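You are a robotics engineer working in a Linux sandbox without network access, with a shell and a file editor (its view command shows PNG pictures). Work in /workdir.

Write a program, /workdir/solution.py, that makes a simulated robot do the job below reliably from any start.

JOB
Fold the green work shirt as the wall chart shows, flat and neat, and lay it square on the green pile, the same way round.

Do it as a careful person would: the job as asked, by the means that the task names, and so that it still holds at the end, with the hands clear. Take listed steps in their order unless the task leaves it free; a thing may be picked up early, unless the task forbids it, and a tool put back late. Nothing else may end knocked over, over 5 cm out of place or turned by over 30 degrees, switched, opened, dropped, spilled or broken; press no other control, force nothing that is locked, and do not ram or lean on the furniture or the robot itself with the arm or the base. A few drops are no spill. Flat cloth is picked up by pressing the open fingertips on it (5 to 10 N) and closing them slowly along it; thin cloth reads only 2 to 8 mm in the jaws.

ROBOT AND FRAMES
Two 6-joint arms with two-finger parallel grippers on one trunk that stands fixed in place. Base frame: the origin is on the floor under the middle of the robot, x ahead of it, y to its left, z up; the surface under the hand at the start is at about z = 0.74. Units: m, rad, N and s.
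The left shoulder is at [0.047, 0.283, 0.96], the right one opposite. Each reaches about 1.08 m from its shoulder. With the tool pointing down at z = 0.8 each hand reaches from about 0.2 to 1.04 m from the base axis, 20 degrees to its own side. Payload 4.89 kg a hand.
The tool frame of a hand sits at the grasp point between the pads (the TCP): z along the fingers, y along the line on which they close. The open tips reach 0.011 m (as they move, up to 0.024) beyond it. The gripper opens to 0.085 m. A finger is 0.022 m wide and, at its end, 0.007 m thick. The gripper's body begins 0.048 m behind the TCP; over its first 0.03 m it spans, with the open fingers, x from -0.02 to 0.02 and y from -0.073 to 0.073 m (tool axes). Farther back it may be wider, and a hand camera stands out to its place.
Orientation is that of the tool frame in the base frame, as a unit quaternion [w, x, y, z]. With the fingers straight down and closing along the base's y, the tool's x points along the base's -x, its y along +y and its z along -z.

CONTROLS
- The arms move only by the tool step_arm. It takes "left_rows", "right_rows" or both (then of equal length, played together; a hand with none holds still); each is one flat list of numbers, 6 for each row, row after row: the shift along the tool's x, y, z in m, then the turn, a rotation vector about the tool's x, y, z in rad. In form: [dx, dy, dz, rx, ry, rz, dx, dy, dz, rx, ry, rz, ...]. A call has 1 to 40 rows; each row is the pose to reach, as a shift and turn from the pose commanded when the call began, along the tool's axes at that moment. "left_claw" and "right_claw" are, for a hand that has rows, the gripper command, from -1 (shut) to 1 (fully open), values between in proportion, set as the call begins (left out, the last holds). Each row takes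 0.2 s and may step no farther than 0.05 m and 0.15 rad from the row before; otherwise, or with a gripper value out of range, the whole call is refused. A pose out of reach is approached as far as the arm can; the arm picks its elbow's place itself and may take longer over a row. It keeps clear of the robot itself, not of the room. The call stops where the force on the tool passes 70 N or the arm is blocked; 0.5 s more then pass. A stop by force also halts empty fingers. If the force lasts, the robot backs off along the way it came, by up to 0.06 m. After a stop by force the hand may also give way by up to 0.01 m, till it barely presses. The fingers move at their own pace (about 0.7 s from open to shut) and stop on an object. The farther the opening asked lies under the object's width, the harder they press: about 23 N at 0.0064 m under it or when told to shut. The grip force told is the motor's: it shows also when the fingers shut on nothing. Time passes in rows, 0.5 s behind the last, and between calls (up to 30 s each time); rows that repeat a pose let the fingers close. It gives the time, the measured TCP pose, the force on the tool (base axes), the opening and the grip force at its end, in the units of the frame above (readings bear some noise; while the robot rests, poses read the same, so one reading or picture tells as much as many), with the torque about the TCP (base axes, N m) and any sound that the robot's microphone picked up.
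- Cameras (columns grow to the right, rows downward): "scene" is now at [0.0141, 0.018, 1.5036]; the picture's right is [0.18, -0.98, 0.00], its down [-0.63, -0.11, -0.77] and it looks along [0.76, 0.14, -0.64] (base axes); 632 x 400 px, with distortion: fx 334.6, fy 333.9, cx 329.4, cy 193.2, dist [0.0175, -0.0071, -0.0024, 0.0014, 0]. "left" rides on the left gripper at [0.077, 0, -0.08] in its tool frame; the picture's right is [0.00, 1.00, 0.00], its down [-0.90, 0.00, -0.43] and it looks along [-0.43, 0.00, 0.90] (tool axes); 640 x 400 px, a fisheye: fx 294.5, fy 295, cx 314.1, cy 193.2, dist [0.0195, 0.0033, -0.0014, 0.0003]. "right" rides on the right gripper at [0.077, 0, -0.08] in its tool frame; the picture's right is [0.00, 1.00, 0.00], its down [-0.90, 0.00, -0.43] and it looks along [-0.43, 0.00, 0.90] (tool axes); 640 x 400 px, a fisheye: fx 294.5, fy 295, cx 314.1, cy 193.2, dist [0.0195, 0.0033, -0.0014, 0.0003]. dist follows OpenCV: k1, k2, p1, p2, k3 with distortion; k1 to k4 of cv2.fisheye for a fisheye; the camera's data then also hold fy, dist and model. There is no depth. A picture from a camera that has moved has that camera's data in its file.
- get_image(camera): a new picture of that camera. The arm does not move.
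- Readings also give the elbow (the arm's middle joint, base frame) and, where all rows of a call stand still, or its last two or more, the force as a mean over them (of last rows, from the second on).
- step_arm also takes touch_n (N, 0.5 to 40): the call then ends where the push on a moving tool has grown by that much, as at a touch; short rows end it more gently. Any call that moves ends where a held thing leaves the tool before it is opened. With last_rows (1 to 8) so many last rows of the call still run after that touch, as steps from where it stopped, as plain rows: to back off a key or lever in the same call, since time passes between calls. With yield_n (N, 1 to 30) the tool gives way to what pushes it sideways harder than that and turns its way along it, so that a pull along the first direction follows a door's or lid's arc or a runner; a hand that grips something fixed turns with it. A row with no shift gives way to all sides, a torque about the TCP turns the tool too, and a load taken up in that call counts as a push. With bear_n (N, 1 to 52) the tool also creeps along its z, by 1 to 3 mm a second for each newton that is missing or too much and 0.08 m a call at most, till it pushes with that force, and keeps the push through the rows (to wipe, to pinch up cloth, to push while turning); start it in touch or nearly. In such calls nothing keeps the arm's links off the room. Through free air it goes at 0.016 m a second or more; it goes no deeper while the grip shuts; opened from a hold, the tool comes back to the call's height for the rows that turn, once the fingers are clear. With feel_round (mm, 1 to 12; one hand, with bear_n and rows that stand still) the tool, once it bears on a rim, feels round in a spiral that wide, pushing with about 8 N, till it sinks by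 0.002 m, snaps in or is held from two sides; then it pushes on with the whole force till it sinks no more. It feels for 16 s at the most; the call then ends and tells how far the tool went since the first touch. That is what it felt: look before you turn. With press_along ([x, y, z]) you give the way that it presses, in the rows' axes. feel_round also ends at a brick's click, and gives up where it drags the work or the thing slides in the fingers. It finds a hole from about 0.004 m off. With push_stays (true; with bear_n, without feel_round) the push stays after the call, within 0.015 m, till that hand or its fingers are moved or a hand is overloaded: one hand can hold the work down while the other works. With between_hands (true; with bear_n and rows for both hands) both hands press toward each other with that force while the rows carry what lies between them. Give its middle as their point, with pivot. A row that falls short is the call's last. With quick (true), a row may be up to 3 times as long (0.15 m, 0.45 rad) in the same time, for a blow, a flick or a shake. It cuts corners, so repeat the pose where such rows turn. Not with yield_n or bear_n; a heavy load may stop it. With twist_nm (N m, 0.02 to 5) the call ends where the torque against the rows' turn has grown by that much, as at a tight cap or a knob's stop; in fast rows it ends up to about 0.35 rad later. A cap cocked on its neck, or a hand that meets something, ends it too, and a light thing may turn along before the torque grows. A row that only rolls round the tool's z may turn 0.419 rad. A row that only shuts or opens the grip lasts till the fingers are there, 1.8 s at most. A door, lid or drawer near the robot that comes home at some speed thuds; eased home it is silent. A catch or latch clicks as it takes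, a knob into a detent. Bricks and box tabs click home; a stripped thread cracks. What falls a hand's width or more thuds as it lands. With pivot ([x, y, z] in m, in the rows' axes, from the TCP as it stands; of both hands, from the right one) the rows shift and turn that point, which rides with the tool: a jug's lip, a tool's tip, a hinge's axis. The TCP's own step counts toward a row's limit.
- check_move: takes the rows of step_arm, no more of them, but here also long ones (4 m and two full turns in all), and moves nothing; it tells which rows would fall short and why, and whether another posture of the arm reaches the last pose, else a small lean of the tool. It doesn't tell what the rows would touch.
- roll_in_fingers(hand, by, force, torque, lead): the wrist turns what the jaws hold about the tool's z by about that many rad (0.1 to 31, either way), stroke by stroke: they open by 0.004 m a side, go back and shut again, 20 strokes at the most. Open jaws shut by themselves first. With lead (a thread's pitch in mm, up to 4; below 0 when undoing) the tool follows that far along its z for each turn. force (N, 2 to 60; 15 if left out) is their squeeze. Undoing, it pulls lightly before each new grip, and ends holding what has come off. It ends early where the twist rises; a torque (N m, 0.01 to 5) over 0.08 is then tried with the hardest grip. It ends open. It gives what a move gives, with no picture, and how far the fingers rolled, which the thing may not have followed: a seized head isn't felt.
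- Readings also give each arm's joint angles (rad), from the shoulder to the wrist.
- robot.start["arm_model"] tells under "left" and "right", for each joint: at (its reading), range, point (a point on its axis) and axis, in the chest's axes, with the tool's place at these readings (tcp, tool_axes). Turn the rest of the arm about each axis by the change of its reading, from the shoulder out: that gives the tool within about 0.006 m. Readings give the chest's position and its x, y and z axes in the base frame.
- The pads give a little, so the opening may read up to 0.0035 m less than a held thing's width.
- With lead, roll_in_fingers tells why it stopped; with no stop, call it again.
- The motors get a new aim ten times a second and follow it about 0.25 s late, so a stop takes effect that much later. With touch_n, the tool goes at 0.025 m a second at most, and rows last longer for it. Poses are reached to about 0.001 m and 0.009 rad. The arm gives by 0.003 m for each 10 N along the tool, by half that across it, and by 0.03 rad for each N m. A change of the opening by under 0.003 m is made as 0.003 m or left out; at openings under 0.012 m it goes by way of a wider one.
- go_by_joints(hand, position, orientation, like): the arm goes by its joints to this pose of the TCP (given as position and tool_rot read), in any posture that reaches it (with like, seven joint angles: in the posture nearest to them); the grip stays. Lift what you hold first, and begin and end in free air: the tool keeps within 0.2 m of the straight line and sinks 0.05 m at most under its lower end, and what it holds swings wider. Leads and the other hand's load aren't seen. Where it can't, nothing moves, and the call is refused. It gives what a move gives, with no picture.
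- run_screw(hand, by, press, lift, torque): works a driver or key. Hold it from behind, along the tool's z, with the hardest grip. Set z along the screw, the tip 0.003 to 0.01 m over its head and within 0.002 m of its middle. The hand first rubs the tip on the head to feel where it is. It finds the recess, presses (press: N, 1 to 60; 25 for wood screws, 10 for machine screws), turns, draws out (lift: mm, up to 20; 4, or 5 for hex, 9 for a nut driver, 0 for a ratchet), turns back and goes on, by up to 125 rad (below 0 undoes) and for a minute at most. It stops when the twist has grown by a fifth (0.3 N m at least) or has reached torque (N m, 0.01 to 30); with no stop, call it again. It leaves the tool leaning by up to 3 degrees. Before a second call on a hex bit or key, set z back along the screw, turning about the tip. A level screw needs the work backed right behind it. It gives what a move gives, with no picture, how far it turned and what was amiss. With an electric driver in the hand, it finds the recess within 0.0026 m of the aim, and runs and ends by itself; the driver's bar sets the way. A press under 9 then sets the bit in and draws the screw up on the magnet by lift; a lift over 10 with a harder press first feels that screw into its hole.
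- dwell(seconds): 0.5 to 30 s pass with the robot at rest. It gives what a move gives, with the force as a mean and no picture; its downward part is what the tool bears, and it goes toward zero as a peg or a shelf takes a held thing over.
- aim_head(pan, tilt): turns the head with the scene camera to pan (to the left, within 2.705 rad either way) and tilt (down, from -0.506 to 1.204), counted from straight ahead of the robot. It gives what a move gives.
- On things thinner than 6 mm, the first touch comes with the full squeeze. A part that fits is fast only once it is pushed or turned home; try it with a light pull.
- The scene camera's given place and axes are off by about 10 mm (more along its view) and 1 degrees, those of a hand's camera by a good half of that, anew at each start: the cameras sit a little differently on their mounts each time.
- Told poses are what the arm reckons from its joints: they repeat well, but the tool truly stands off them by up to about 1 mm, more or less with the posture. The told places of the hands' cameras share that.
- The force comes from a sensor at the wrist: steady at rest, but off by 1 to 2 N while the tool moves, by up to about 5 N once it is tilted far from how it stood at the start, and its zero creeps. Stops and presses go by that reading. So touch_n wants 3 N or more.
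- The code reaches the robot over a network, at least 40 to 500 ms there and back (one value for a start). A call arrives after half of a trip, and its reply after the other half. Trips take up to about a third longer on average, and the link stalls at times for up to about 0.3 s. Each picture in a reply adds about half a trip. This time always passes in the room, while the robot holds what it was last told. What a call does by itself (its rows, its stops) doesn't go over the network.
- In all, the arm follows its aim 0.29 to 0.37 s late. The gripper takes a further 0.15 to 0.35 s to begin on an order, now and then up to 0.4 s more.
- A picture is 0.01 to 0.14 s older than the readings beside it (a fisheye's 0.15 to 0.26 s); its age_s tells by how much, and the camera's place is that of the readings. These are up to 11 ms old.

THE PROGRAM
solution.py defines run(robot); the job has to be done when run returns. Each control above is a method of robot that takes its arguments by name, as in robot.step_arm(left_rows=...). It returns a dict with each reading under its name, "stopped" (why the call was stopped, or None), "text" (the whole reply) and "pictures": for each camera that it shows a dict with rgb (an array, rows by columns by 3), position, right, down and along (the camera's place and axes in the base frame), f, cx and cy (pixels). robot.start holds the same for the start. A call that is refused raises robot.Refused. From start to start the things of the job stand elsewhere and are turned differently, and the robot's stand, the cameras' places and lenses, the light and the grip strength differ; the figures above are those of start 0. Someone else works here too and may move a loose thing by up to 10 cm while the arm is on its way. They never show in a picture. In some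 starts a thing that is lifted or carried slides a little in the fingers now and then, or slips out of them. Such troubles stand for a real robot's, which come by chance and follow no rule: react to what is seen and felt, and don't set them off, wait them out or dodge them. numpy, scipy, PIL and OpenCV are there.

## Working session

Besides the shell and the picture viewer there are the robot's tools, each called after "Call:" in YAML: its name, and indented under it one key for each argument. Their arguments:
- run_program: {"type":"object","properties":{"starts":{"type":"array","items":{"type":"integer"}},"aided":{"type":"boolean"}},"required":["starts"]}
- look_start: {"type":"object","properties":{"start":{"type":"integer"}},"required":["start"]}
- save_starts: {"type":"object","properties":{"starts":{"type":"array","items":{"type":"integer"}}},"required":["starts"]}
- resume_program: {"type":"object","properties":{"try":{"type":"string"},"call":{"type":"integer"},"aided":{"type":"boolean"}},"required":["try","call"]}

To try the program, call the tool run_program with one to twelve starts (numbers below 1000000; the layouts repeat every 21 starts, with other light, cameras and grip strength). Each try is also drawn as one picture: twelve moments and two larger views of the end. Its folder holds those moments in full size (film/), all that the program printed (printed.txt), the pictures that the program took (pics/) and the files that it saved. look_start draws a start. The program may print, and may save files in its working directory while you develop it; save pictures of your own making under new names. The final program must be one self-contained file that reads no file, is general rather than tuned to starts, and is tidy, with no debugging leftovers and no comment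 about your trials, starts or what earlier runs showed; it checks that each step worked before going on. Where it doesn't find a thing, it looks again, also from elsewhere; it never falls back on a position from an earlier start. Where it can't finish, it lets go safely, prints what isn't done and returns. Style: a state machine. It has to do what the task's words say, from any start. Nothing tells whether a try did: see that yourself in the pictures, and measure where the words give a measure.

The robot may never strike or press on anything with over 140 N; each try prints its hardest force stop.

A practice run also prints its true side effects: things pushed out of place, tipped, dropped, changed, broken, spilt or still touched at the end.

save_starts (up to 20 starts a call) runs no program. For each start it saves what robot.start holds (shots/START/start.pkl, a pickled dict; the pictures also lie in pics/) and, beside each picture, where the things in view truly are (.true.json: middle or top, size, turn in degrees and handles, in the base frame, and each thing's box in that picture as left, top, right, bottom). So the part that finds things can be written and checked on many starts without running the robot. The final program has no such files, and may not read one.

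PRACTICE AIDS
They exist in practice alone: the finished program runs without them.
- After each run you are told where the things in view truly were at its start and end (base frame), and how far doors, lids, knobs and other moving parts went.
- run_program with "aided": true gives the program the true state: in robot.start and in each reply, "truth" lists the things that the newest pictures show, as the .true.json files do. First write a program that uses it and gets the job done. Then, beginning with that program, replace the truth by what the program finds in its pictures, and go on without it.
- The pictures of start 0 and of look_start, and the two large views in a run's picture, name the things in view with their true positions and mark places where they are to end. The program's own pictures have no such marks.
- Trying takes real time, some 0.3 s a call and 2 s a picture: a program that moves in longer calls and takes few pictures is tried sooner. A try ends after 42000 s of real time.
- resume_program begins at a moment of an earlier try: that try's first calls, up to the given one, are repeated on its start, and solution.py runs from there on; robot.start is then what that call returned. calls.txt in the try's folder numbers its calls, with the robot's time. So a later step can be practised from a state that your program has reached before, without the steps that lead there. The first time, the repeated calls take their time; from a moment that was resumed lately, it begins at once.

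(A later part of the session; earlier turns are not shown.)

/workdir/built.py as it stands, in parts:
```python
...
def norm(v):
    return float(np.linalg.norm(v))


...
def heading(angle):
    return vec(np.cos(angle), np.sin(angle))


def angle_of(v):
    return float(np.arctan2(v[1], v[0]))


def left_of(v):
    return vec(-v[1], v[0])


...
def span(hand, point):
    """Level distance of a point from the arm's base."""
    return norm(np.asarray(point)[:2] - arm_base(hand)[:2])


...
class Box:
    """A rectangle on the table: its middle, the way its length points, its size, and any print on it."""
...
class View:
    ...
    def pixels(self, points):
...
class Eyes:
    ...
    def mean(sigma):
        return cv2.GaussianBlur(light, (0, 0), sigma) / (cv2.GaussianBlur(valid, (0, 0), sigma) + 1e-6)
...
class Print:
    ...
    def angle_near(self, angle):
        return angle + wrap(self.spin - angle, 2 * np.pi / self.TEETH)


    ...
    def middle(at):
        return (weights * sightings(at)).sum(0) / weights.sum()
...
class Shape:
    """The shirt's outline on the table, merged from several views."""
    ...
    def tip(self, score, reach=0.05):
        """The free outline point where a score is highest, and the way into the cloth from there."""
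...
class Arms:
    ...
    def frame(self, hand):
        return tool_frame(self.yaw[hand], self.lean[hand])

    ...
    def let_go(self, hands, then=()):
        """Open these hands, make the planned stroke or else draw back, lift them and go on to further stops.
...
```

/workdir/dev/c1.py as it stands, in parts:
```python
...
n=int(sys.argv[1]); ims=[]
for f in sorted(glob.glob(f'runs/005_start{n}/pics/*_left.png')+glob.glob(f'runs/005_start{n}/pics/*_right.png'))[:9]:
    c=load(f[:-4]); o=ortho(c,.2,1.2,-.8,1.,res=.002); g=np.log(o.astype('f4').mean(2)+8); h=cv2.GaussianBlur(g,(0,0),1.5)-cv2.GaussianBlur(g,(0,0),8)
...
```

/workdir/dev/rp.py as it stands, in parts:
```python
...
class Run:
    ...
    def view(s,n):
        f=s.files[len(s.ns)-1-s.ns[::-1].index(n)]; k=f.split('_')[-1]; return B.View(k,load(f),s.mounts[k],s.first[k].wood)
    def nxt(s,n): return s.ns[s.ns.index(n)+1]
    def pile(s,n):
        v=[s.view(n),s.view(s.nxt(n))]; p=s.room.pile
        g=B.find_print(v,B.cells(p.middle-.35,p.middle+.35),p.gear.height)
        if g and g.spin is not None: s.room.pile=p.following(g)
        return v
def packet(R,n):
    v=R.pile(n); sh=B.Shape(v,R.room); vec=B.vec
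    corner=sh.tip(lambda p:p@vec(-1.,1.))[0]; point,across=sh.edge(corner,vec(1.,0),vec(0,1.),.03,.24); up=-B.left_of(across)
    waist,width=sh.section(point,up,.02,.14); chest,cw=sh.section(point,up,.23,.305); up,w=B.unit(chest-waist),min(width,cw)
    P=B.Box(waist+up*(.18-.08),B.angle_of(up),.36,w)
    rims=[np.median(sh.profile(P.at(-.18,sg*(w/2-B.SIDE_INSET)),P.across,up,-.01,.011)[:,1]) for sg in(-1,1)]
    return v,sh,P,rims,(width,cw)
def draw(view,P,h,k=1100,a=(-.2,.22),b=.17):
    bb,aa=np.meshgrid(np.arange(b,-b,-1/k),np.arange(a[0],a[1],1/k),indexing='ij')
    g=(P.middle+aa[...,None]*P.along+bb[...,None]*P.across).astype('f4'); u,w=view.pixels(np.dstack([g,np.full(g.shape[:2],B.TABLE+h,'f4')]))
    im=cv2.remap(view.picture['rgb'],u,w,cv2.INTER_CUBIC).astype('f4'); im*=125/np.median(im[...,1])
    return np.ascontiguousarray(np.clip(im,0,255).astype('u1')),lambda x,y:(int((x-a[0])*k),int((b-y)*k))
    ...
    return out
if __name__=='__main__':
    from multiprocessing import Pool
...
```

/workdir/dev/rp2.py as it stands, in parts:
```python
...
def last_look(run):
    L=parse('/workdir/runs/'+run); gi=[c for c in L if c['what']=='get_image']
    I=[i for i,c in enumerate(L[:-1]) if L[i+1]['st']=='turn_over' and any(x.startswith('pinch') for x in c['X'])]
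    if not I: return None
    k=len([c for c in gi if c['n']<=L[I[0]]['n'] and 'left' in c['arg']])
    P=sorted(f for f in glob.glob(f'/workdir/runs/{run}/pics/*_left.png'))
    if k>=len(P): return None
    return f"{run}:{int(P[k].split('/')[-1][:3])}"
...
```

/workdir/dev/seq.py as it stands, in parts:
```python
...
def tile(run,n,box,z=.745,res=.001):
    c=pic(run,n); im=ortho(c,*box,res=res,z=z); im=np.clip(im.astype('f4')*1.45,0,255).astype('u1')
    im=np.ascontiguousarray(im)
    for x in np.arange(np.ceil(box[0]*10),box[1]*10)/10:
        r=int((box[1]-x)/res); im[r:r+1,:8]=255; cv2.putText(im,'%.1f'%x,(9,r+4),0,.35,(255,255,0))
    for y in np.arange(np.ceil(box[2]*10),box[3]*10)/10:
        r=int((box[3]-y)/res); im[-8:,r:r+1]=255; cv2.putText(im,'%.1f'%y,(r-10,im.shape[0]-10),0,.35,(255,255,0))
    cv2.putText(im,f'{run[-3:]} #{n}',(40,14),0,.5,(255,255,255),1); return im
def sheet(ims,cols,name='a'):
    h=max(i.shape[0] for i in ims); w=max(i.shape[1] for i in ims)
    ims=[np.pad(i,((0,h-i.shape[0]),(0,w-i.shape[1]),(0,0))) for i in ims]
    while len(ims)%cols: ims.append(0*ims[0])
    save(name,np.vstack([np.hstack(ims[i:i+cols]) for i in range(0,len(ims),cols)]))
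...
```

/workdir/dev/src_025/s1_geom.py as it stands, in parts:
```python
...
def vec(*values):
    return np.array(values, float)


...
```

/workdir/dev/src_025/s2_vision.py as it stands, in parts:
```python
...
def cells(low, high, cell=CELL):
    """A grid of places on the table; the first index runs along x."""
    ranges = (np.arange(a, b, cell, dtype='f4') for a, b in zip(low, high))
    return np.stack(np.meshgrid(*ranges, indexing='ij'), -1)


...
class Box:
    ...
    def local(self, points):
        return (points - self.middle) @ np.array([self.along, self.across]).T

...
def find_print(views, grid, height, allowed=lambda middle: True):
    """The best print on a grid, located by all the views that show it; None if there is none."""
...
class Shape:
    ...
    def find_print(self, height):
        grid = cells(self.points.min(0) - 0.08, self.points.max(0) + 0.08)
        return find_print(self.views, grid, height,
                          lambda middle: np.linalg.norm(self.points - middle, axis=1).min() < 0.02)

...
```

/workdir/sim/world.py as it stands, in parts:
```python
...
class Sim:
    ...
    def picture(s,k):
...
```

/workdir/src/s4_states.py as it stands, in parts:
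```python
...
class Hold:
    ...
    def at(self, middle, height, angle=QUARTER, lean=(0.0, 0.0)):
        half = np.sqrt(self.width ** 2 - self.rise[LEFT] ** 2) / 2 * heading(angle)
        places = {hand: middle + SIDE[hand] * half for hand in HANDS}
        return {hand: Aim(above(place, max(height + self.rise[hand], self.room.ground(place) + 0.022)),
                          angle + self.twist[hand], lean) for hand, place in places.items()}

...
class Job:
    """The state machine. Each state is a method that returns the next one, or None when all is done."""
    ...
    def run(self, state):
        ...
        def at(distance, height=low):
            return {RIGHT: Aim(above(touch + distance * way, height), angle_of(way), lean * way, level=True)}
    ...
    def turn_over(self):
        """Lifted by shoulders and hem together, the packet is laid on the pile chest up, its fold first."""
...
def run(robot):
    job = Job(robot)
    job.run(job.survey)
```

View /workdir/runs/025_start251/film.png

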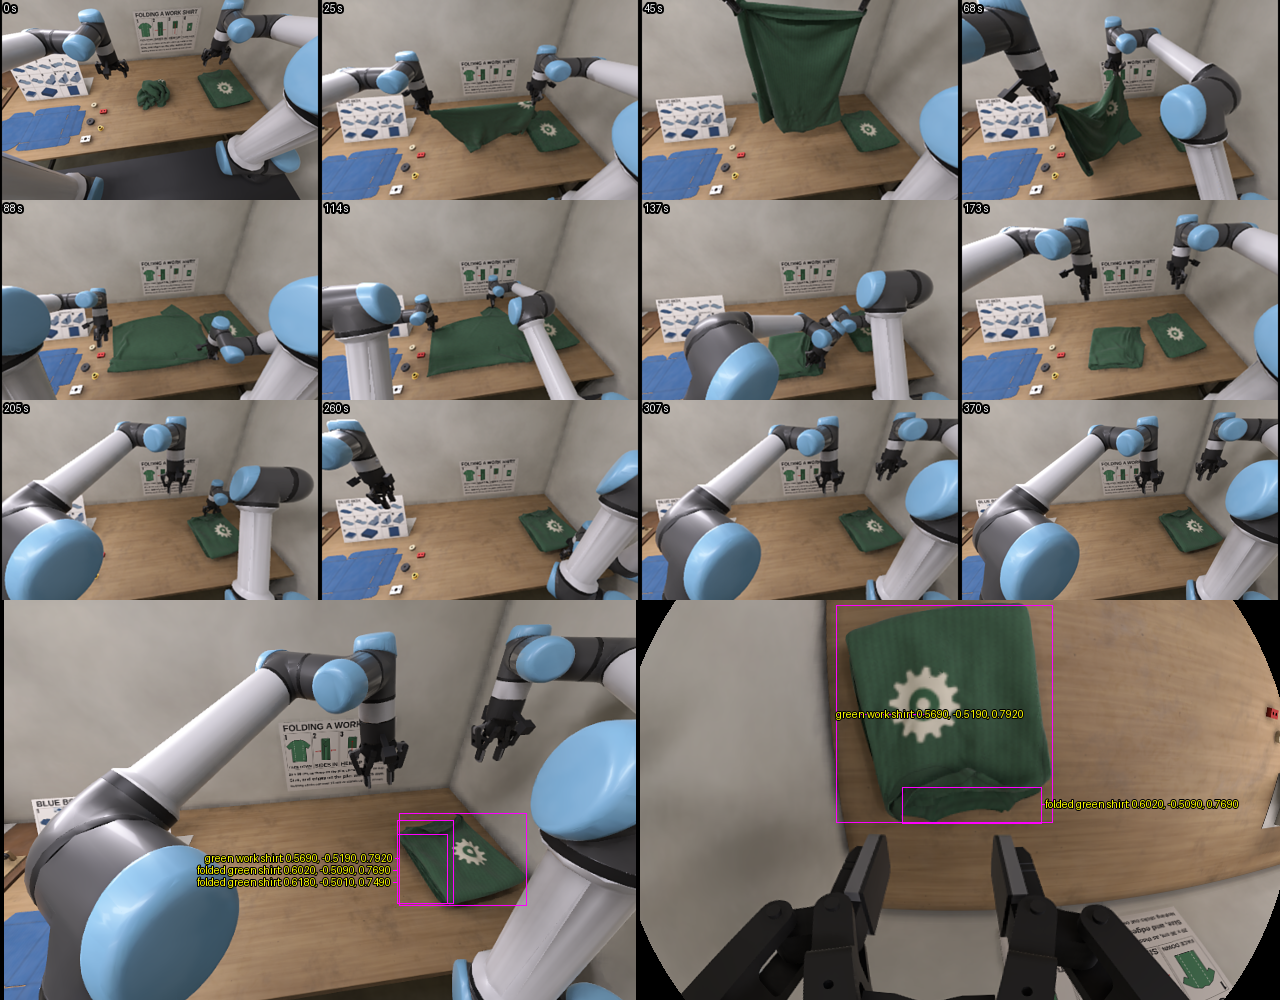

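```bash
cd /workdir/dev; cat > e25.py <<'E'
from seq import *
import sys
P={233:((.555,-.745),-76),234:((.576,-.412),-98),235:((.567,-.399),-100),236:((.464,-.38),-90),237:((.672,-.486),-96),239:((.554,-.451),-95),241:((.56,-.416),-70),242:((.726,-.598),-77),243:((.608,-.617),-92),246:((.66,-.44),-92),249:((.599,-.332),-91),251:((.602,-.509),-81)}
from rp import Run,B
def one(n,k=1050,z=.045):
    R=Run('025_start%d'%n); v=R.view([m for m,f in zip(R.ns,R.files) if f.endswith('right')][-1]); p,y=P[n]; a=np.radians(y+90)
    al,ac=B.heading(a),B.left_of(B.heading(a)); A,C=np.meshgrid(np.arange(.235,-.235,-1/k),np.arange(.2,-.2,-1/k),indexing='ij')
    g=(np.array(p)+A[...,None]*al+C[...,None]*ac).astype('f4'); u,w=v.pixels(np.dstack([g,np.full(A.shape,B.TABLE+z,'f4')]))
    im=cv2.remap(v.picture['rgb'],u,w,cv2.INTER_CUBIC).astype('f4'); im*=115/np.median(im[...,1]); im=np.ascontiguousarray(np.clip(im,0,255).astype('u1'))
    q=lambda x,y:(int((.2-y)*k),int((.235-x)*k))
    cv2.rectangle(im,q(.186,.143),q(-.186,-.143),(255,255,0),1)
    cv2.putText(im,str(n),(4,16),0,.6,(255,255,255),2); return im
if __name__=='__main__':
    from multiprocessing import Pool
    ns=eval(sys.argv[1]); sheet(Pool(2).map(one,ns),int(sys.argv[2]))
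E
python e25.py "[233,234,235,236,237,239]" 3 && cp ../pics/a.png ../pics/e1.png && python e25.py "[241,242,243,246,249,251]" 3 && cp ../pics/a.png ../pics/e2.png
```

```text
(no output)
```

View /workdir/pics/e1.png

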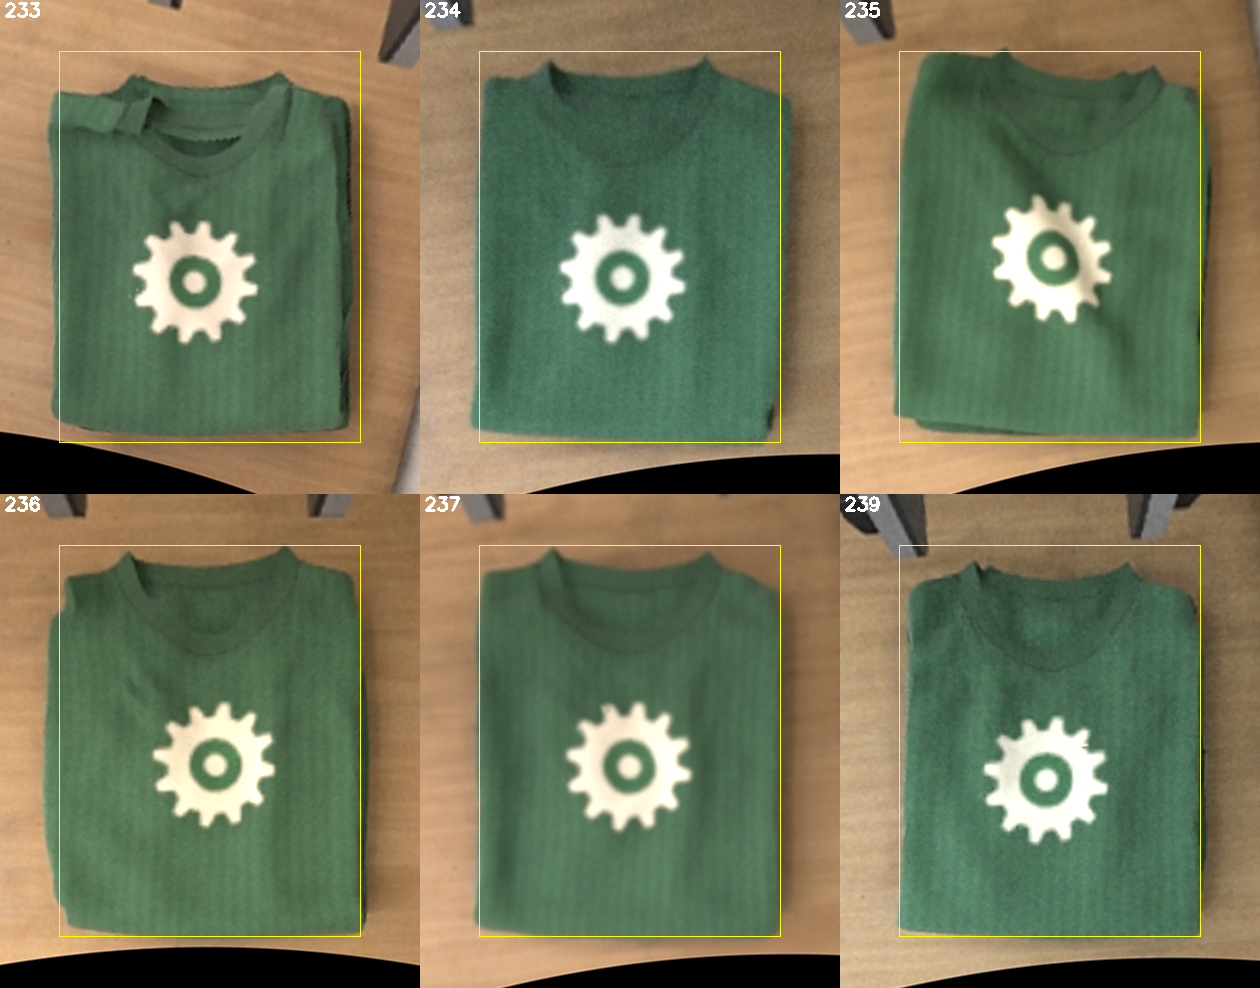

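View /workdir/pics/e2.png

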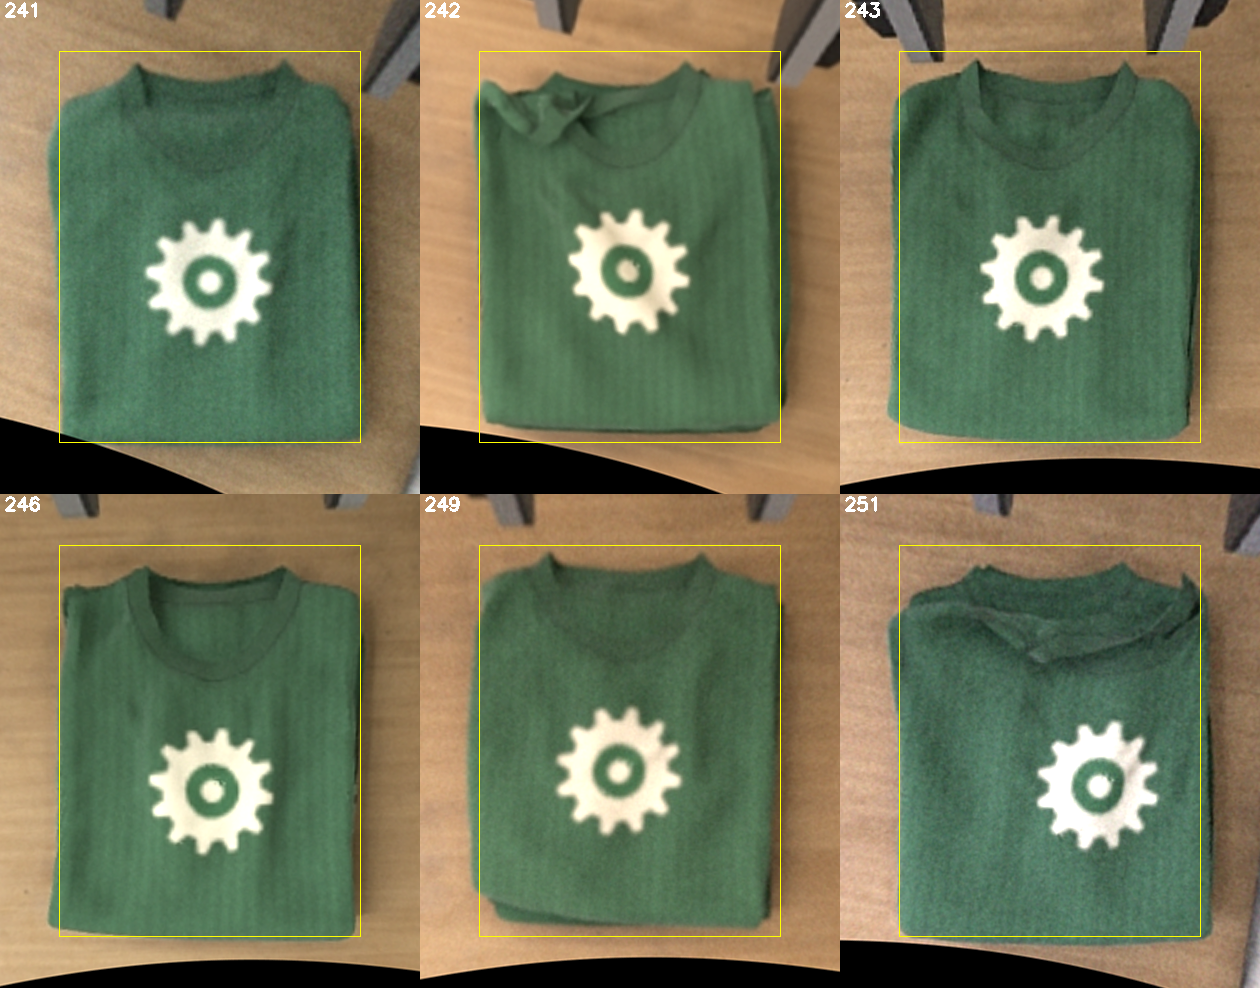

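```bash
cd /workdir/dev; for n in 233 234 235 236 237 239 241 242 243 246 249 251; do echo -n "$n: "; ls ../runs/025_start$n/pics | grep png | sed 's/_left.png/l/;s/_right.png/r/;s/_scene.png/s/' | tail -n +12 | tr '\n' ' '; echo; done; grep -E "^=====|^#[0-9]+ .*step_arm" ../runs/020_start0/log.txt | awk '/^=====/{print $2,$3,w} /^#/{match($0,/wall=[0-9]+/); w=substr($0,RSTART,RLENGTH)}' | tr '\n' ';'
```

```text
233: 045r 063l 075l 076r 086l 087r 098l 100r 109l 110r 124l 125r 132l 133r 141l 142r 169l 170r 
234: 049r 067l 079l 080r 092l 093r 104l 105r 115l 116r 129l 130r 137l 138r 145l 146r 173l 174r 
235: 047r 063l 075l 076r 088l 089r 099l 100r 115l 116r 118l 119r 152l 153r 
236: 045r 063l 075l 076r 088l 089r 099l 100r 110l 111r 125l 126r 133l 134r 161l 162r 
237: 047r 064l 075l 076r 088l 089r 101l 102r 110l 111r 122l 124r 137l 138r 145l 146r 154l 155r 182l 183r 
239: 045r 063l 075l 076r 086l 087r 097l 098r 108l 109r 122l 123r 130l 131r 138l 139r 166l 167r 
241: 045r 064l 076l 077r 089l 090r 100l 101r 115l 116r 123l 124r 151l 152r 
242: 048r 068l 080l 081r 093l 094r 104l 105r 114l 115r 123l 124r 138l 139r 146l 147r 155l 156r 164l 165r 191l 192r 
243: 045r 064l 076l 077r 086l 087r 097l 098r 109l 110r 117l 118r 130l 131r 138l 139r 147l 148r 154l 155r 182l 183r 
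246: 044r 062l 073l 074r 086l 087r 097l 098r 108l 109r 119l 120r 133l 134r 139l 140r 149l 150r 176l 177r 
249: 045r 047r 064l 076l 077r 086l 087r 098l 099r 112l 113r 119l 120r 147l 148r 
251: 045r 062l 074l 075r 086l 087r 098l 099r 107l 108r 118l 119r 133l 134r 142l 143r 150l 151r 158l 159r 166l 167r 173l 174r 181l 182r 189l 190r 196l 197r 204l 205r 212l 213r 219l 220r 227l 228r 234l 235r 242l 243r 249l 250r 257l 258r grep: ../runs/020_start0/log.txt: No such file or directory
```

```bash
cd /workdir/dev; cat > t25.py <<'E'
from rp import *
M={233:(86,98,109),234:(92,104,115),235:(88,99),236:(88,99,110),237:(88,101,110,122),239:(86,97,108),241:(89,100),242:(93,104,114,123),243:(86,97,109,117),246:(86,97,108,119),249:(86,98),251:(86,98,107,118)}
A={233:124,234:129,235:115,236:125,237:137,239:122,241:115,242:138,243:130,246:133,249:112,251:133}
def one(n):
    R=Run('025_start%d'%n)
    for m in M[n][1:-1]: R.pile(m)
    v,sh,P,rims,ws=packet(R,M[n][-1]); f=np.mean(rims); pile=R.room.pile
    print(n,'rims',np.round(rims,3),'widths',np.round(ws,3),'pile',pile.middle.round(3),'%.0f'%np.degrees(pile.angle),'span %.3f'%B.span(B.LEFT,pile.at(.18,.11)),flush=True)
    im,p=draw(v[0],P,.008,1000,(-.2,.22),.16)
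    for sg in(-1,1):
        y=sg*(P.width/2-B.SIDE_INSET)
        for x in(f-.093-.18-.007,f-.008-.18): cv2.rectangle(im,p(x,y-.011),p(x+.007,y+.011),(255,0,0),1)
    im=np.ascontiguousarray(np.rot90(im))
    Q=B.Box(pile.middle,pile.angle,.36,.286); b=np.ascontiguousarray(np.rot90(draw(R.view(R.nxt(A[n])),Q,.045,1000,(-.2,.22),.16)[0]))
    cv2.putText(im,str(n),(4,16),0,.6,(255,255,255),2); return np.hstack([im,b])
if __name__=='__main__':
    from multiprocessing import Pool
    sheet(Pool(2).map(one,eval(sys.argv[1])),2)
E
python t25.py "[233,242,251,235,243,246]" && cp ../pics/a.png ../pics/e1.png && python t25.py "[234,236,237,239,241,249]" && cp ../pics/a.png ../pics/e2.png
```

```text
233 rims [0.353 0.335] widths [0.278 0.283] pile [ 0.506 -0.533] 16 span 0.992
242 rims [0.344 0.342] widths [0.296 0.293] pile [ 0.562 -0.453] 13 span 0.974
235 rims [0.359 0.356] widths [0.288 0.29 ] pile [ 0.564 -0.402] -9 span 1.020
251 rims [0.345 0.351] widths [0.295 0.303] pile [ 0.576 -0.408] 11 span 0.961
243 rims [0.352 0.346] widths [0.283 0.294] pile [ 0.551 -0.386] -3 span 0.977
246 rims [0.337 0.344] widths [0.28  0.293] pile [ 0.671 -0.242] -0 span 0.965
234 rims [0.359 0.358] widths [0.283 0.29 ] pile [ 0.595 -0.304] -7 span 0.967
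236 rims [0.362 0.357] widths [0.292 0.299] pile [ 0.465 -0.38 ] 1 span 0.900
239 rims [0.355 0.352] widths [0.285 0.285] pile [ 0.567 -0.342] -3 span 0.958
237 rims [0.362 0.361] widths [0.278 0.293] pile [ 0.703 -0.259] -4 span 1.015
241 rims [0.357 0.355] widths [0.29  0.286] pile [ 0.557 -0.415] 20 span 0.919
249 rims [0.358 0.355] widths [0.28  0.292] pile [ 0.598 -0.333] -0 span 0.965
```

View /workdir/pics/e1.png

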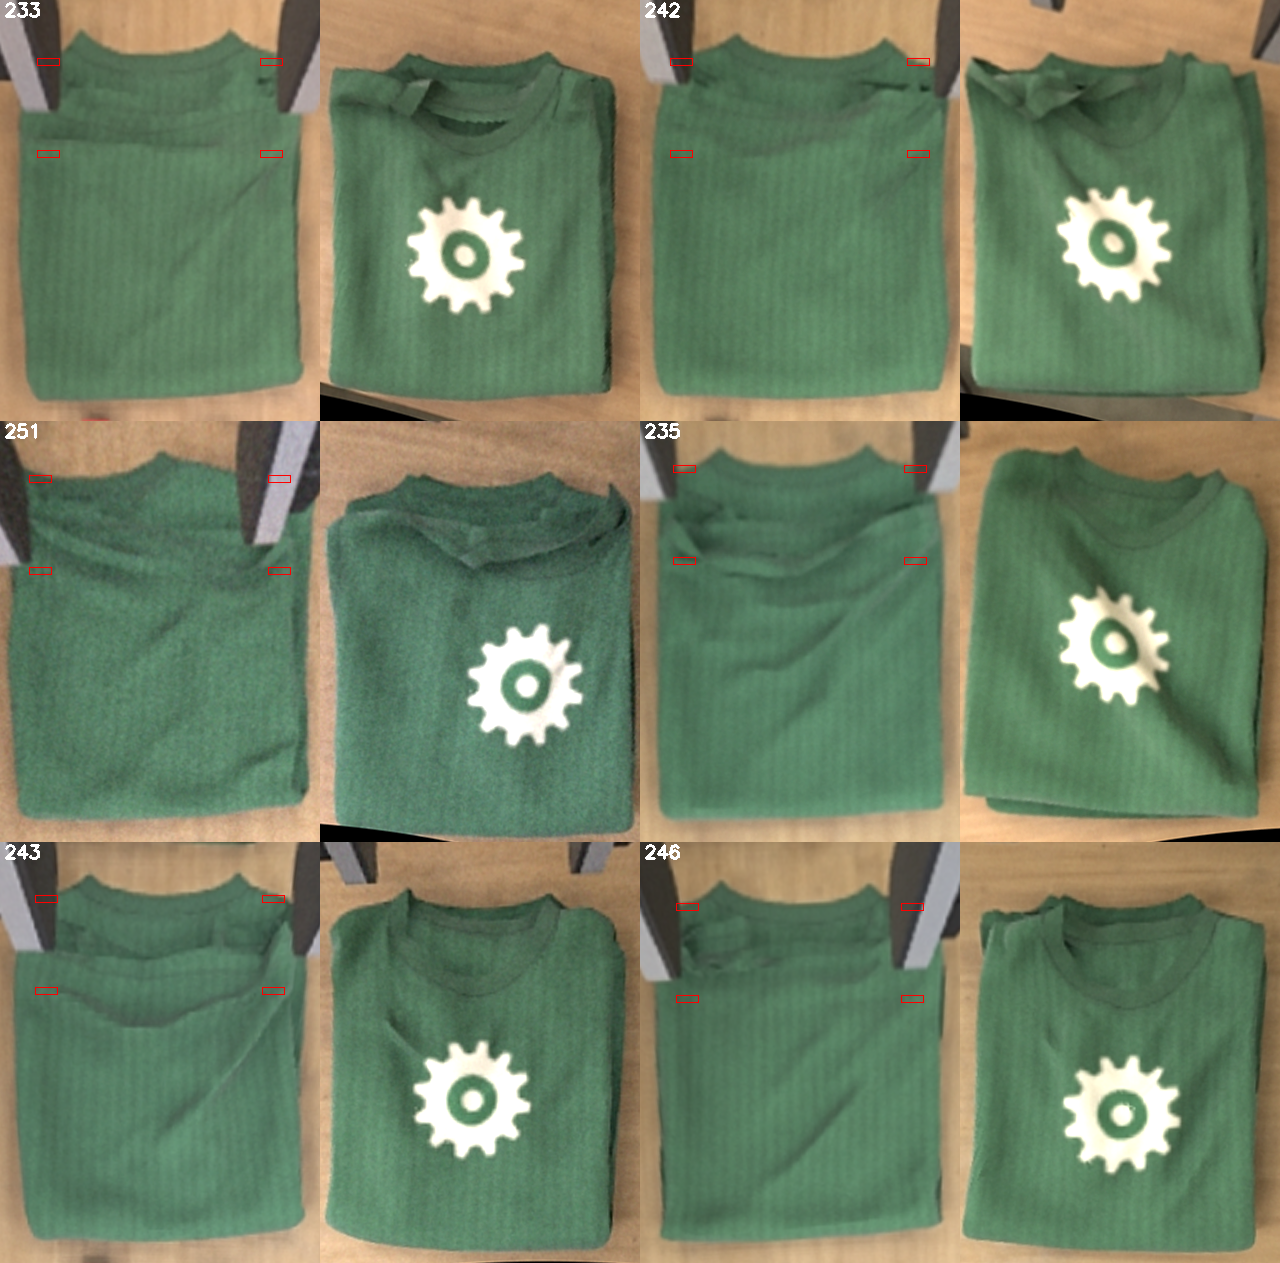

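View /workdir/pics/e2.png

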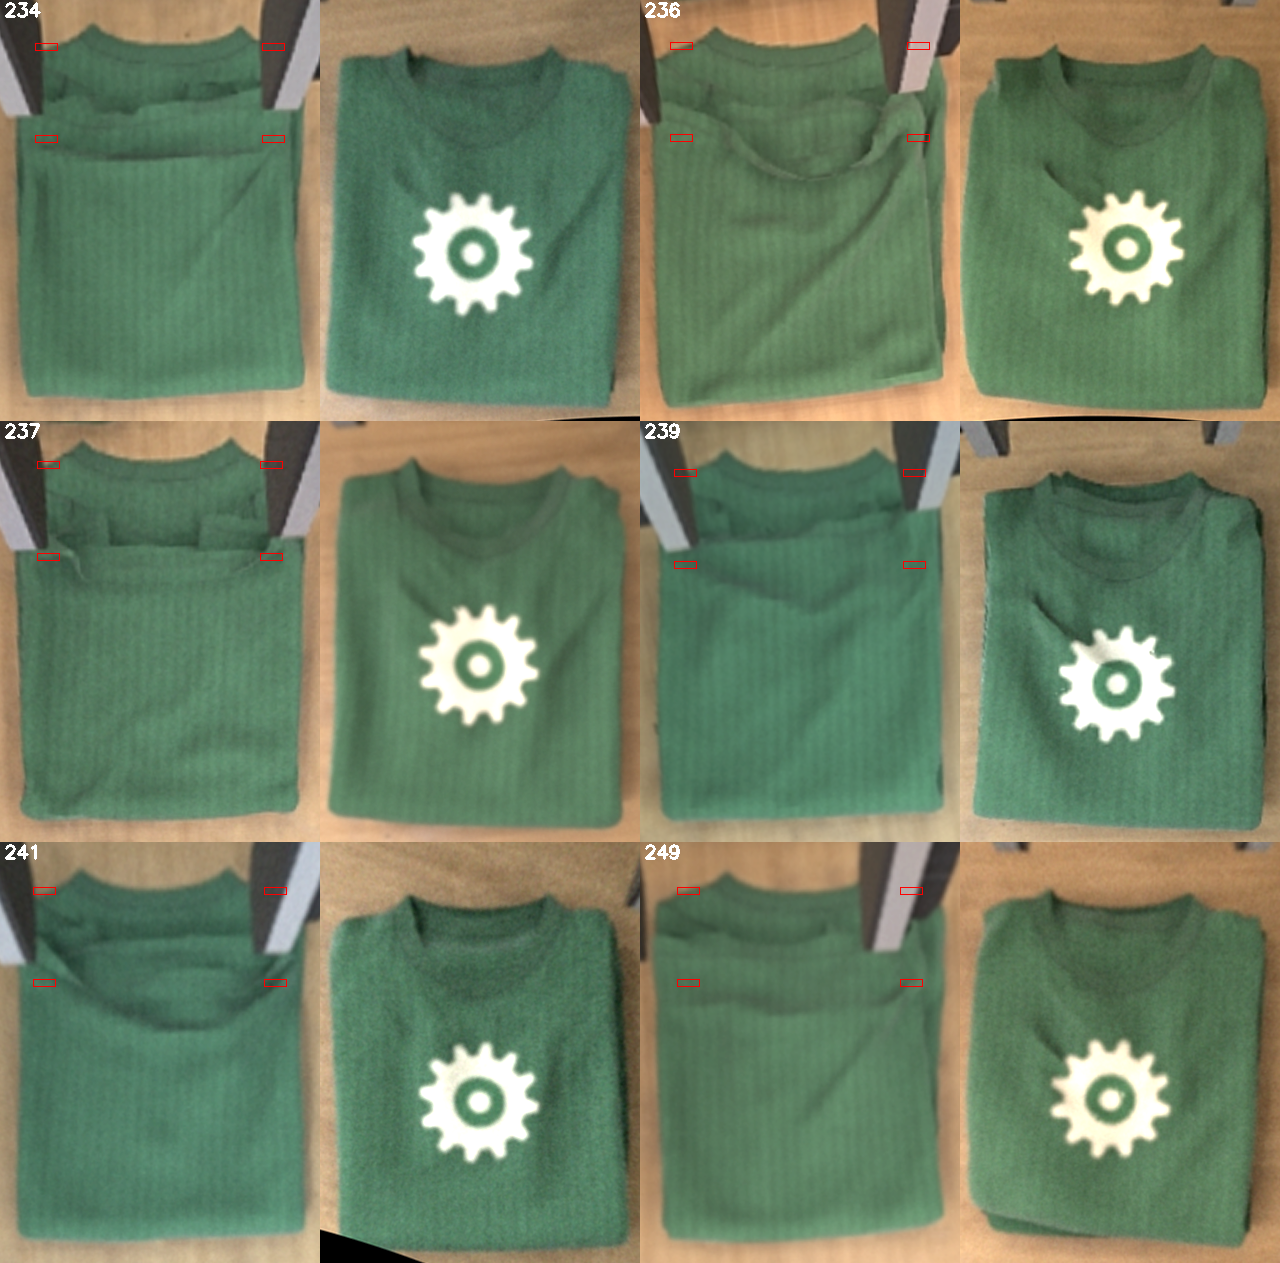

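```bash
cd /workdir/dev; cat > l25.py <<'E'
from t25 import *
class Bot:
    class Refused(Exception): pass
    start={h+k:v for h,y in(('left',.24),('right',-.2)) for k,v in(('_position',B.vec(.5,y,1.15)),('_tool_rot',[0,0,1,0]),('_gripper_width',.005),('_wrist_force',[0,0,5.]))}
    start['time']=0
def lean(n):
    R=Run('025_start%d'%n)
    for m in M[n][1:-1]: R.pile(m)
    v,sh,P,rims,ws=packet(R,M[n][-1]); E=B.Eyes; B.Eyes=lambda r:None; job=B.Job(Bot); B.Eyes=E
    job.room=job.arms.room=R.room; arms=job.arms; arms.yaw={'left':-1.57,'right':1.57}; pile=R.room.pile; job.packet=P; job.fold_to_shoulders=np.mean(rims); T=[]
    def play(track,opening=None,**feel):
        for i in range(len(next(iter(track.values())))):
            for h in track: arms.position[h],arms.yaw[h],arms.lean[h]=track[h][i]
            T.append({h:(arms.position[h].copy(),arms.lean[h].copy(),arms.yaw[h]) for h in B.HANDS})
    arms.play=play; arms.read_pose=lambda *a,**k:None; arms.measured=lambda h:(arms.position[h],arms.frame(h))
    job.turn_over(); k=len(T); arms.let_go(B.HANDS)
    f=lambda t,h:'(%.0f %.0f z%.0f | %.2f %.2f)'%(*(pile.local(t[h][0][:2])*1000),(t[h][0][2]-B.TABLE-job.pile_top)*1000,t[h][1]@pile.along,t[h][1]@pile.across)
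    e=min(range(k,len(T)),key=lambda i:T[i]['left'][0][2])
    return '%d L end %s stroke %s rows %d  R end %s stroke %s'%(n,f(T[k-1],'left'),f(T[e],'left'),e-k-2,f(T[k-1],'right'),f(T[e],'right'))
def back():
    R=Run('025_start251'); print('home',R.room.pile.middle.round(3),'%.1f'%np.degrees(R.room.pile.angle),'gear',R.room.pile.gear.middle.round(3),R.room.pile.gear.height)
    for m in M[251][1:]: R.pile(m)
    p=R.room.pile; print('slid',p.middle.round(3),'%.1f'%np.degrees(p.angle),p.gear.middle.round(3),round(p.gear.spin,2))
    for m in(133,142):
        v=[R.view(m),R.view(m+1)]; g=B.find_print(v,B.cells(p.middle-.3,p.middle+.3),p.gear.height+.02); print(m,'print',g.middle.round(3),'local',p.local(g.middle).round(3),'h %.3f'%g.height,g.spin)
    p.gear=g
    for m in(150,158,166,173,181,189,196,257):
        R.pile(m); p=R.room.pile; print(m,p.middle.round(3),'%.1f'%np.degrees(p.angle),p.gear.middle.round(3),'%.3f'%p.gear.height,round(p.gear.spin,2))
if __name__=='__main__':
    from multiprocessing import Pool
    print('\n'.join(Pool(2).map(lean,list(M))))
    if len(sys.argv)>1: back()
E
python l25.py 1; grep -n "def following" -A14 ../src/s2_vision.py ../src/s1_geom.py | cut -d- -f3- ; grep -n "PRINT_OFF_MIDDLE\|FOLDED_WIDTH" ../src/s1_geom.py
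```

```text
233 L end (73 114 z35 | -0.43 -0.42) stroke (172 114 z23 | 0.02 -0.48) rows 2  R end (73 -114 z35 | -0.60 0.01) stroke (172 -114 z23 | -0.12 0.03)
234 L end (87 116 z37 | -0.12 -0.21) stroke (186 116 z25 | 0.22 -0.29) rows 2  R end (87 -116 z37 | -0.70 -0.00) stroke (186 -116 z25 | -0.12 -0.02)
235 L end (87 118 z37 | -0.00 -0.36) stroke (186 118 z25 | 0.38 -0.46) rows 2  R end (87 -118 z37 | -0.46 -0.38) stroke (186 -118 z25 | -0.00 -0.36)
236 L end (89 121 z37 | -0.46 -0.14) stroke (188 121 z25 | -0.04 -0.11) rows 2  R end (89 -121 z37 | -0.60 0.01) stroke (188 -121 z25 | -0.12 0.00)
237 L end (91 114 z38 | -0.04 -0.36) stroke (190 114 z26 | 0.46 -0.39) rows 2  R end (91 -114 z38 | -0.48 -0.04) stroke (190 -114 z26 | -0.12 -0.01)
239 L end (82 117 z36 | -0.26 -0.25) stroke (181 117 z24 | 0.08 -0.35) rows 2  R end (82 -117 z36 | -0.70 0.00) stroke (181 -117 z24 | -0.12 -0.01)
241 L end (85 118 z37 | -0.54 -0.25) stroke (184 118 z25 | -0.13 -0.20) rows 2  R end (85 -118 z37 | -0.70 0.00) stroke (184 -118 z25 | -0.12 -0.03)
242 L end (72 121 z35 | -0.36 -0.31) stroke (171 121 z23 | -0.02 -0.36) rows 2  R end (72 -121 z35 | -0.60 -0.02) stroke (171 -121 z23 | -0.12 0.03)
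243 L end (78 116 z36 | -0.26 -0.40) stroke (177 116 z24 | 0.20 -0.30) rows 2  R end (78 -116 z36 | -0.70 0.00) stroke (177 -116 z24 | -0.12 -0.01)
246 L end (69 115 z35 | -0.28 -0.39) stroke (168 115 z23 | 0.15 -0.19) rows 2  R end (69 -115 z35 | -0.60 -0.00) stroke (168 -115 z23 | -0.12 -0.00)
249 L end (86 114 z37 | -0.28 -0.39) stroke (185 114 z25 | 0.18 -0.31) rows 2  R end (86 -114 z37 | -0.60 -0.00) stroke (185 -114 z25 | -0.12 -0.00)
251 L end (77 122 z36 | -0.35 -0.33) stroke (176 122 z24 | 0.11 -0.21) rows 2  R end (77 -122 z36 | -0.70 0.00) stroke (176 -122 z24 | -0.12 0.02)
home [ 0.598 -0.518] 6.8 gear [ 0.571 -0.522] 0.034
slid [ 0.576 -0.408] 10.5 [ 0.549 -0.413] 0.18
133 print [ 0.54  -0.458] local [-0.044 -0.043] h 0.064 0.09771366
142 print [ 0.567 -0.448] local [-0.016 -0.037] h 0.062 0.14727458
150 [ 0.578 -0.52 ] 6.6 [ 0.566 -0.559] 0.064 0.08
158 [ 0.578 -0.519] 6.3 [ 0.566 -0.557] 0.068 0.07
166 [ 0.579 -0.52 ] 6.7 [ 0.567 -0.559] 0.064 0.08
173 [ 0.579 -0.52 ] 6.4 [ 0.567 -0.559] 0.064 0.08
181 [ 0.578 -0.519] 6.6 [ 0.567 -0.558] 0.064 0.08
189 [ 0.579 -0.52 ] 6.2 [ 0.567 -0.558] 0.066 0.07
196 [ 0.578 -0.519] 6.2 [ 0.566 -0.558] 0.066 0.07
257 [ 0.578 -0.518] 6.6 [ 0.566 -0.557] 0.066 0.08
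../src/s2_vision.py:71:    def following(self, gear):
        """This box, moved as its print has moved."""
        angle = self.angle + gear.angle_near(self.gear.spin) - self.gear.spin
        middle = Box(gear.middle, angle, 0.0, 0.0).at(*-self.local(self.gear.middle))
        return Box(middle, angle, self.length, self.width, gear)


class View:
    """A picture whose pixels are sorted into bare wood, green cloth and pale print."""

    def __init__(self, camera, picture, mount, wood=None):
        self.camera, self.picture = camera, picture
        self.remount(mount)
        red, green, blue = cv2.split(np.log(cv2.GaussianBlur(picture['rgb'], (0, 0), 0.8).astype('f4') + 2))
        self.light, tint = green, np.dstack([red - green, green - blue, green])
18:FOLDED_WIDTH, FOLDED_LENGTH, COLLAR_TO_FOLD, PRINT_OFF_MIDDLE = 0.286, 0.36, 0.077, -0.027
```

```bash
cd /workdir/dev; cat > e24.py <<'E'
from rp import *
def one(run,k=640,z=.045):
    R=Run(run); v=R.view([m for m,f in zip(R.ns,R.files) if f.endswith('right')][-1]); p=R.room.pile
    al,ac=p.along,p.across; A,C=np.meshgrid(np.arange(.235,-.225,-1/k),np.arange(.2,-.2,-1/k),indexing='ij')
    g=(p.middle+A[...,None]*al+C[...,None]*ac).astype('f4'); u,w=v.pixels(np.dstack([g,np.full(A.shape,B.TABLE+z,'f4')]))
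    im=cv2.remap(v.picture['rgb'],u,w,cv2.INTER_CUBIC).astype('f4'); im*=115/np.median(im[...,1]); im=np.ascontiguousarray(np.clip(im,0,255).astype('u1'))
    cv2.putText(im,run[-12:].replace('start',''),(4,14),0,.5,(255,255,255),1); return im
if __name__=='__main__':
    from multiprocessing import Pool
    sheet(Pool(2).map(one,sys.argv[2:]),int(sys.argv[1]))
E
python e24.py 5 024_start{210,211,217,219,223,224,226,227,221,229} 021_start{86,95,104,92} 022_start{116,110} 023_start{149,167,150,157}
```

```text
multiprocessing.pool.RemoteTraceback: 
"""
Traceback (most recent call last):
  File "/workdir/dev/e24.py", line 3, in one
    R=Run(run); v=R.view([m for m,f in zip(R.ns,R.files) if f.endswith('right')][-1]); p=R.room.pile
  File "/workdir/dev/rp.py", line 11, in __init__
    s.first={k:B.View(k,load(s.d+'000_'+k),np.zeros(6)) for k in('left','right','scene')}
                        ~~~~^^^^^^^^^^^^^^
  File "/workdir/dev/util.py", line 3, in load
    c = json.load(open(path + '.json'))
                  ~~~~^^^^^^^^^^^^^^^^
FileNotFoundError: [Errno 2] No such file or directory: '/workdir/runs/021_start86/pics/000_left.json'
"""

The above exception was the direct cause of the following exception:

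Traceback (most recent call last):
  File "/workdir/dev/e24.py", line 10, in <module>
    sheet(Pool(2).map(one,sys.argv[2:]),int(sys.argv[1]))
          ~~~~~~~~~~~^^^^^^^^^^^^^^^^^^
FileNotFoundError: [Errno 2] No such file or directory: '/workdir/runs/021_start86/pics/000_left.json'
```

```bash
cd /workdir/dev; L=$(for r in ../runs/023_* ../runs/022_*; do [ -f $r/pics/000_left.json ] && basename $r; done | tr '\n' ' '); echo $L; python e24.py 5 024_start{210,211,217,219,223,224,226,227,221,229} $(echo $L | tr ' ' '\n' | grep -v 160 | head -10) && echo ok
```

```text
023_start148 023_start149 023_start150 023_start151 023_start155 023_start156 023_start157 023_start159 023_start160 023_start162 023_start165 023_start167
ok
```

View /workdir/pics/a.png

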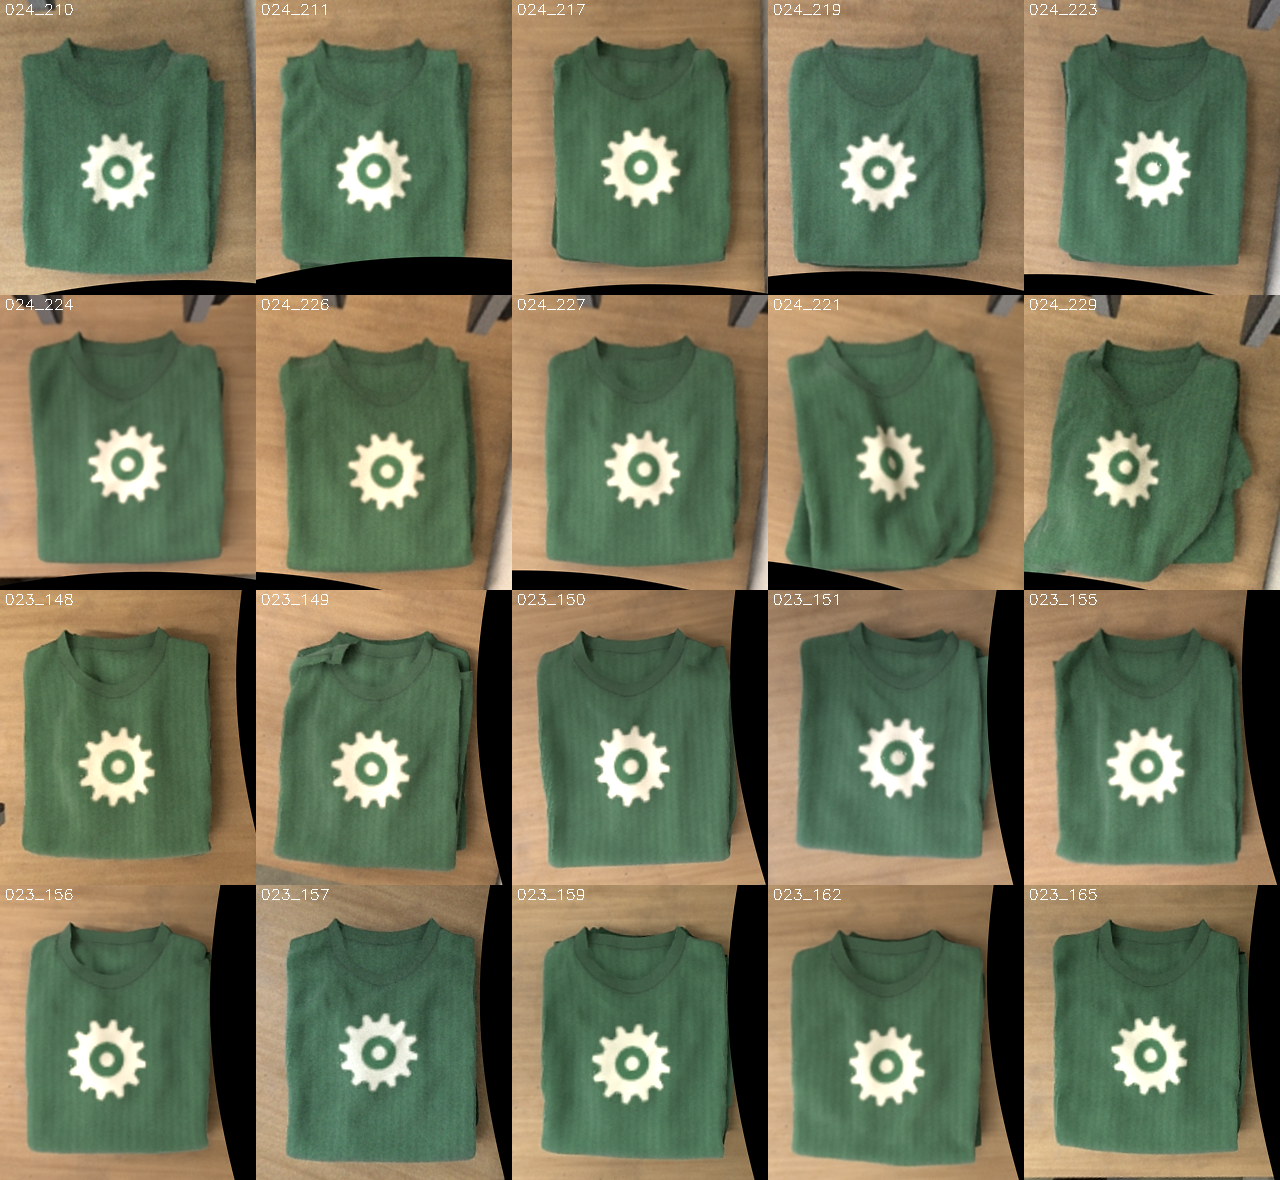

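```bash
cd /workdir/dev; cat > s25.py <<'E'
from rp import *
from seq import tile
import re
def shoulder(run):
    R=Run(run); n=[m for m,f in zip(R.ns,R.files) if f.endswith('right') and m>40 and m<62][-1]; v=R.view(n); sh=B.Shape([v],R.room); gear=sh.find_print(B.CLOTH_HEIGHT)
    up=B.heading(0. if gear.spin is None else gear.angle_near(0.)); left=B.left_of(up)
    collar=sh.tip(lambda p:p@(up+.15*left)-((p-gear.middle)@left<0))[0]
    rim=sh.outline[sh.free&((sh.outline-collar)@left>.02)]; rim=rim[abs(np.linalg.norm(rim-collar,axis=1)-B.COLLAR_TO_FOLD)<.003]; pt=rim[np.argmax(rim@up)]
    Q=B.Box(gear.middle,B.angle_of(up),0,0); print(run,n,'spin',gear.spin and round(B.angle_of(up),2),'collar',Q.local(collar).round(3),'pinch',Q.local(pt).round(3),flush=True)
    im,p=draw(v,Q,.004,700,(-.15,.27),.3)
    for q,c in((collar,(255,255,0)),(pt,(255,0,0))): cv2.circle(im,p(*Q.local(q)),4,c,1)
    im=np.ascontiguousarray(np.rot90(im)); cv2.putText(im,run[-3:],(4,16),0,.6,(255,255,255),2); return im
if __name__=='__main__':
    from multiprocessing import Pool
    runs=['025_start%d'%n for n in(251,233,242,235,234,236,237,239,241,243,246,249)]
    ims=Pool(2).map(shoulder,runs)
    box=(.25,.95,-.55,.45)
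    sheet(ims[:3]+[tile('025_start251',n,box,.745,.00238) for n in(62,74,75,86,87)]+[tile('025_start239',75,box,.745,.00238)],3)
E
python s25.py
```

```text
025_start242 48 spin 0.03 collar [0.191 0.08 ] pinch [0.159 0.149]
025_start251 45 spin None collar [0.175 0.112] pinch [0.118 0.162]
025_start235 47 spin 0.0 collar [0.203 0.084] pinch [0.161 0.146]
025_start233 45 spin 0.04 collar [0.202 0.077] pinch [0.162 0.142]
025_start237 47 spin 0.05 collar [0.2   0.081] pinch [0.163 0.146]
025_start234 49 spin 0.05 collar [0.207 0.075] pinch [0.176 0.143]
025_start236 45 spin 0.11 collar [0.201 0.076] pinch [0.164 0.145]
025_start239 45 spin 0.03 collar [0.204 0.076] pinch [0.164 0.14 ]
025_start241 45 spin 0.09 collar [0.198 0.084] pinch [0.16  0.148]
025_start246 44 spin 0.07 collar [0.204 0.075] pinch [0.17  0.144]
025_start249 47 spin -0.19 collar [0.174 0.101] pinch [0.132 0.162]
025_start243 45 spin 0.05 collar [0.199 0.068] pinch [0.168 0.14 ]
```

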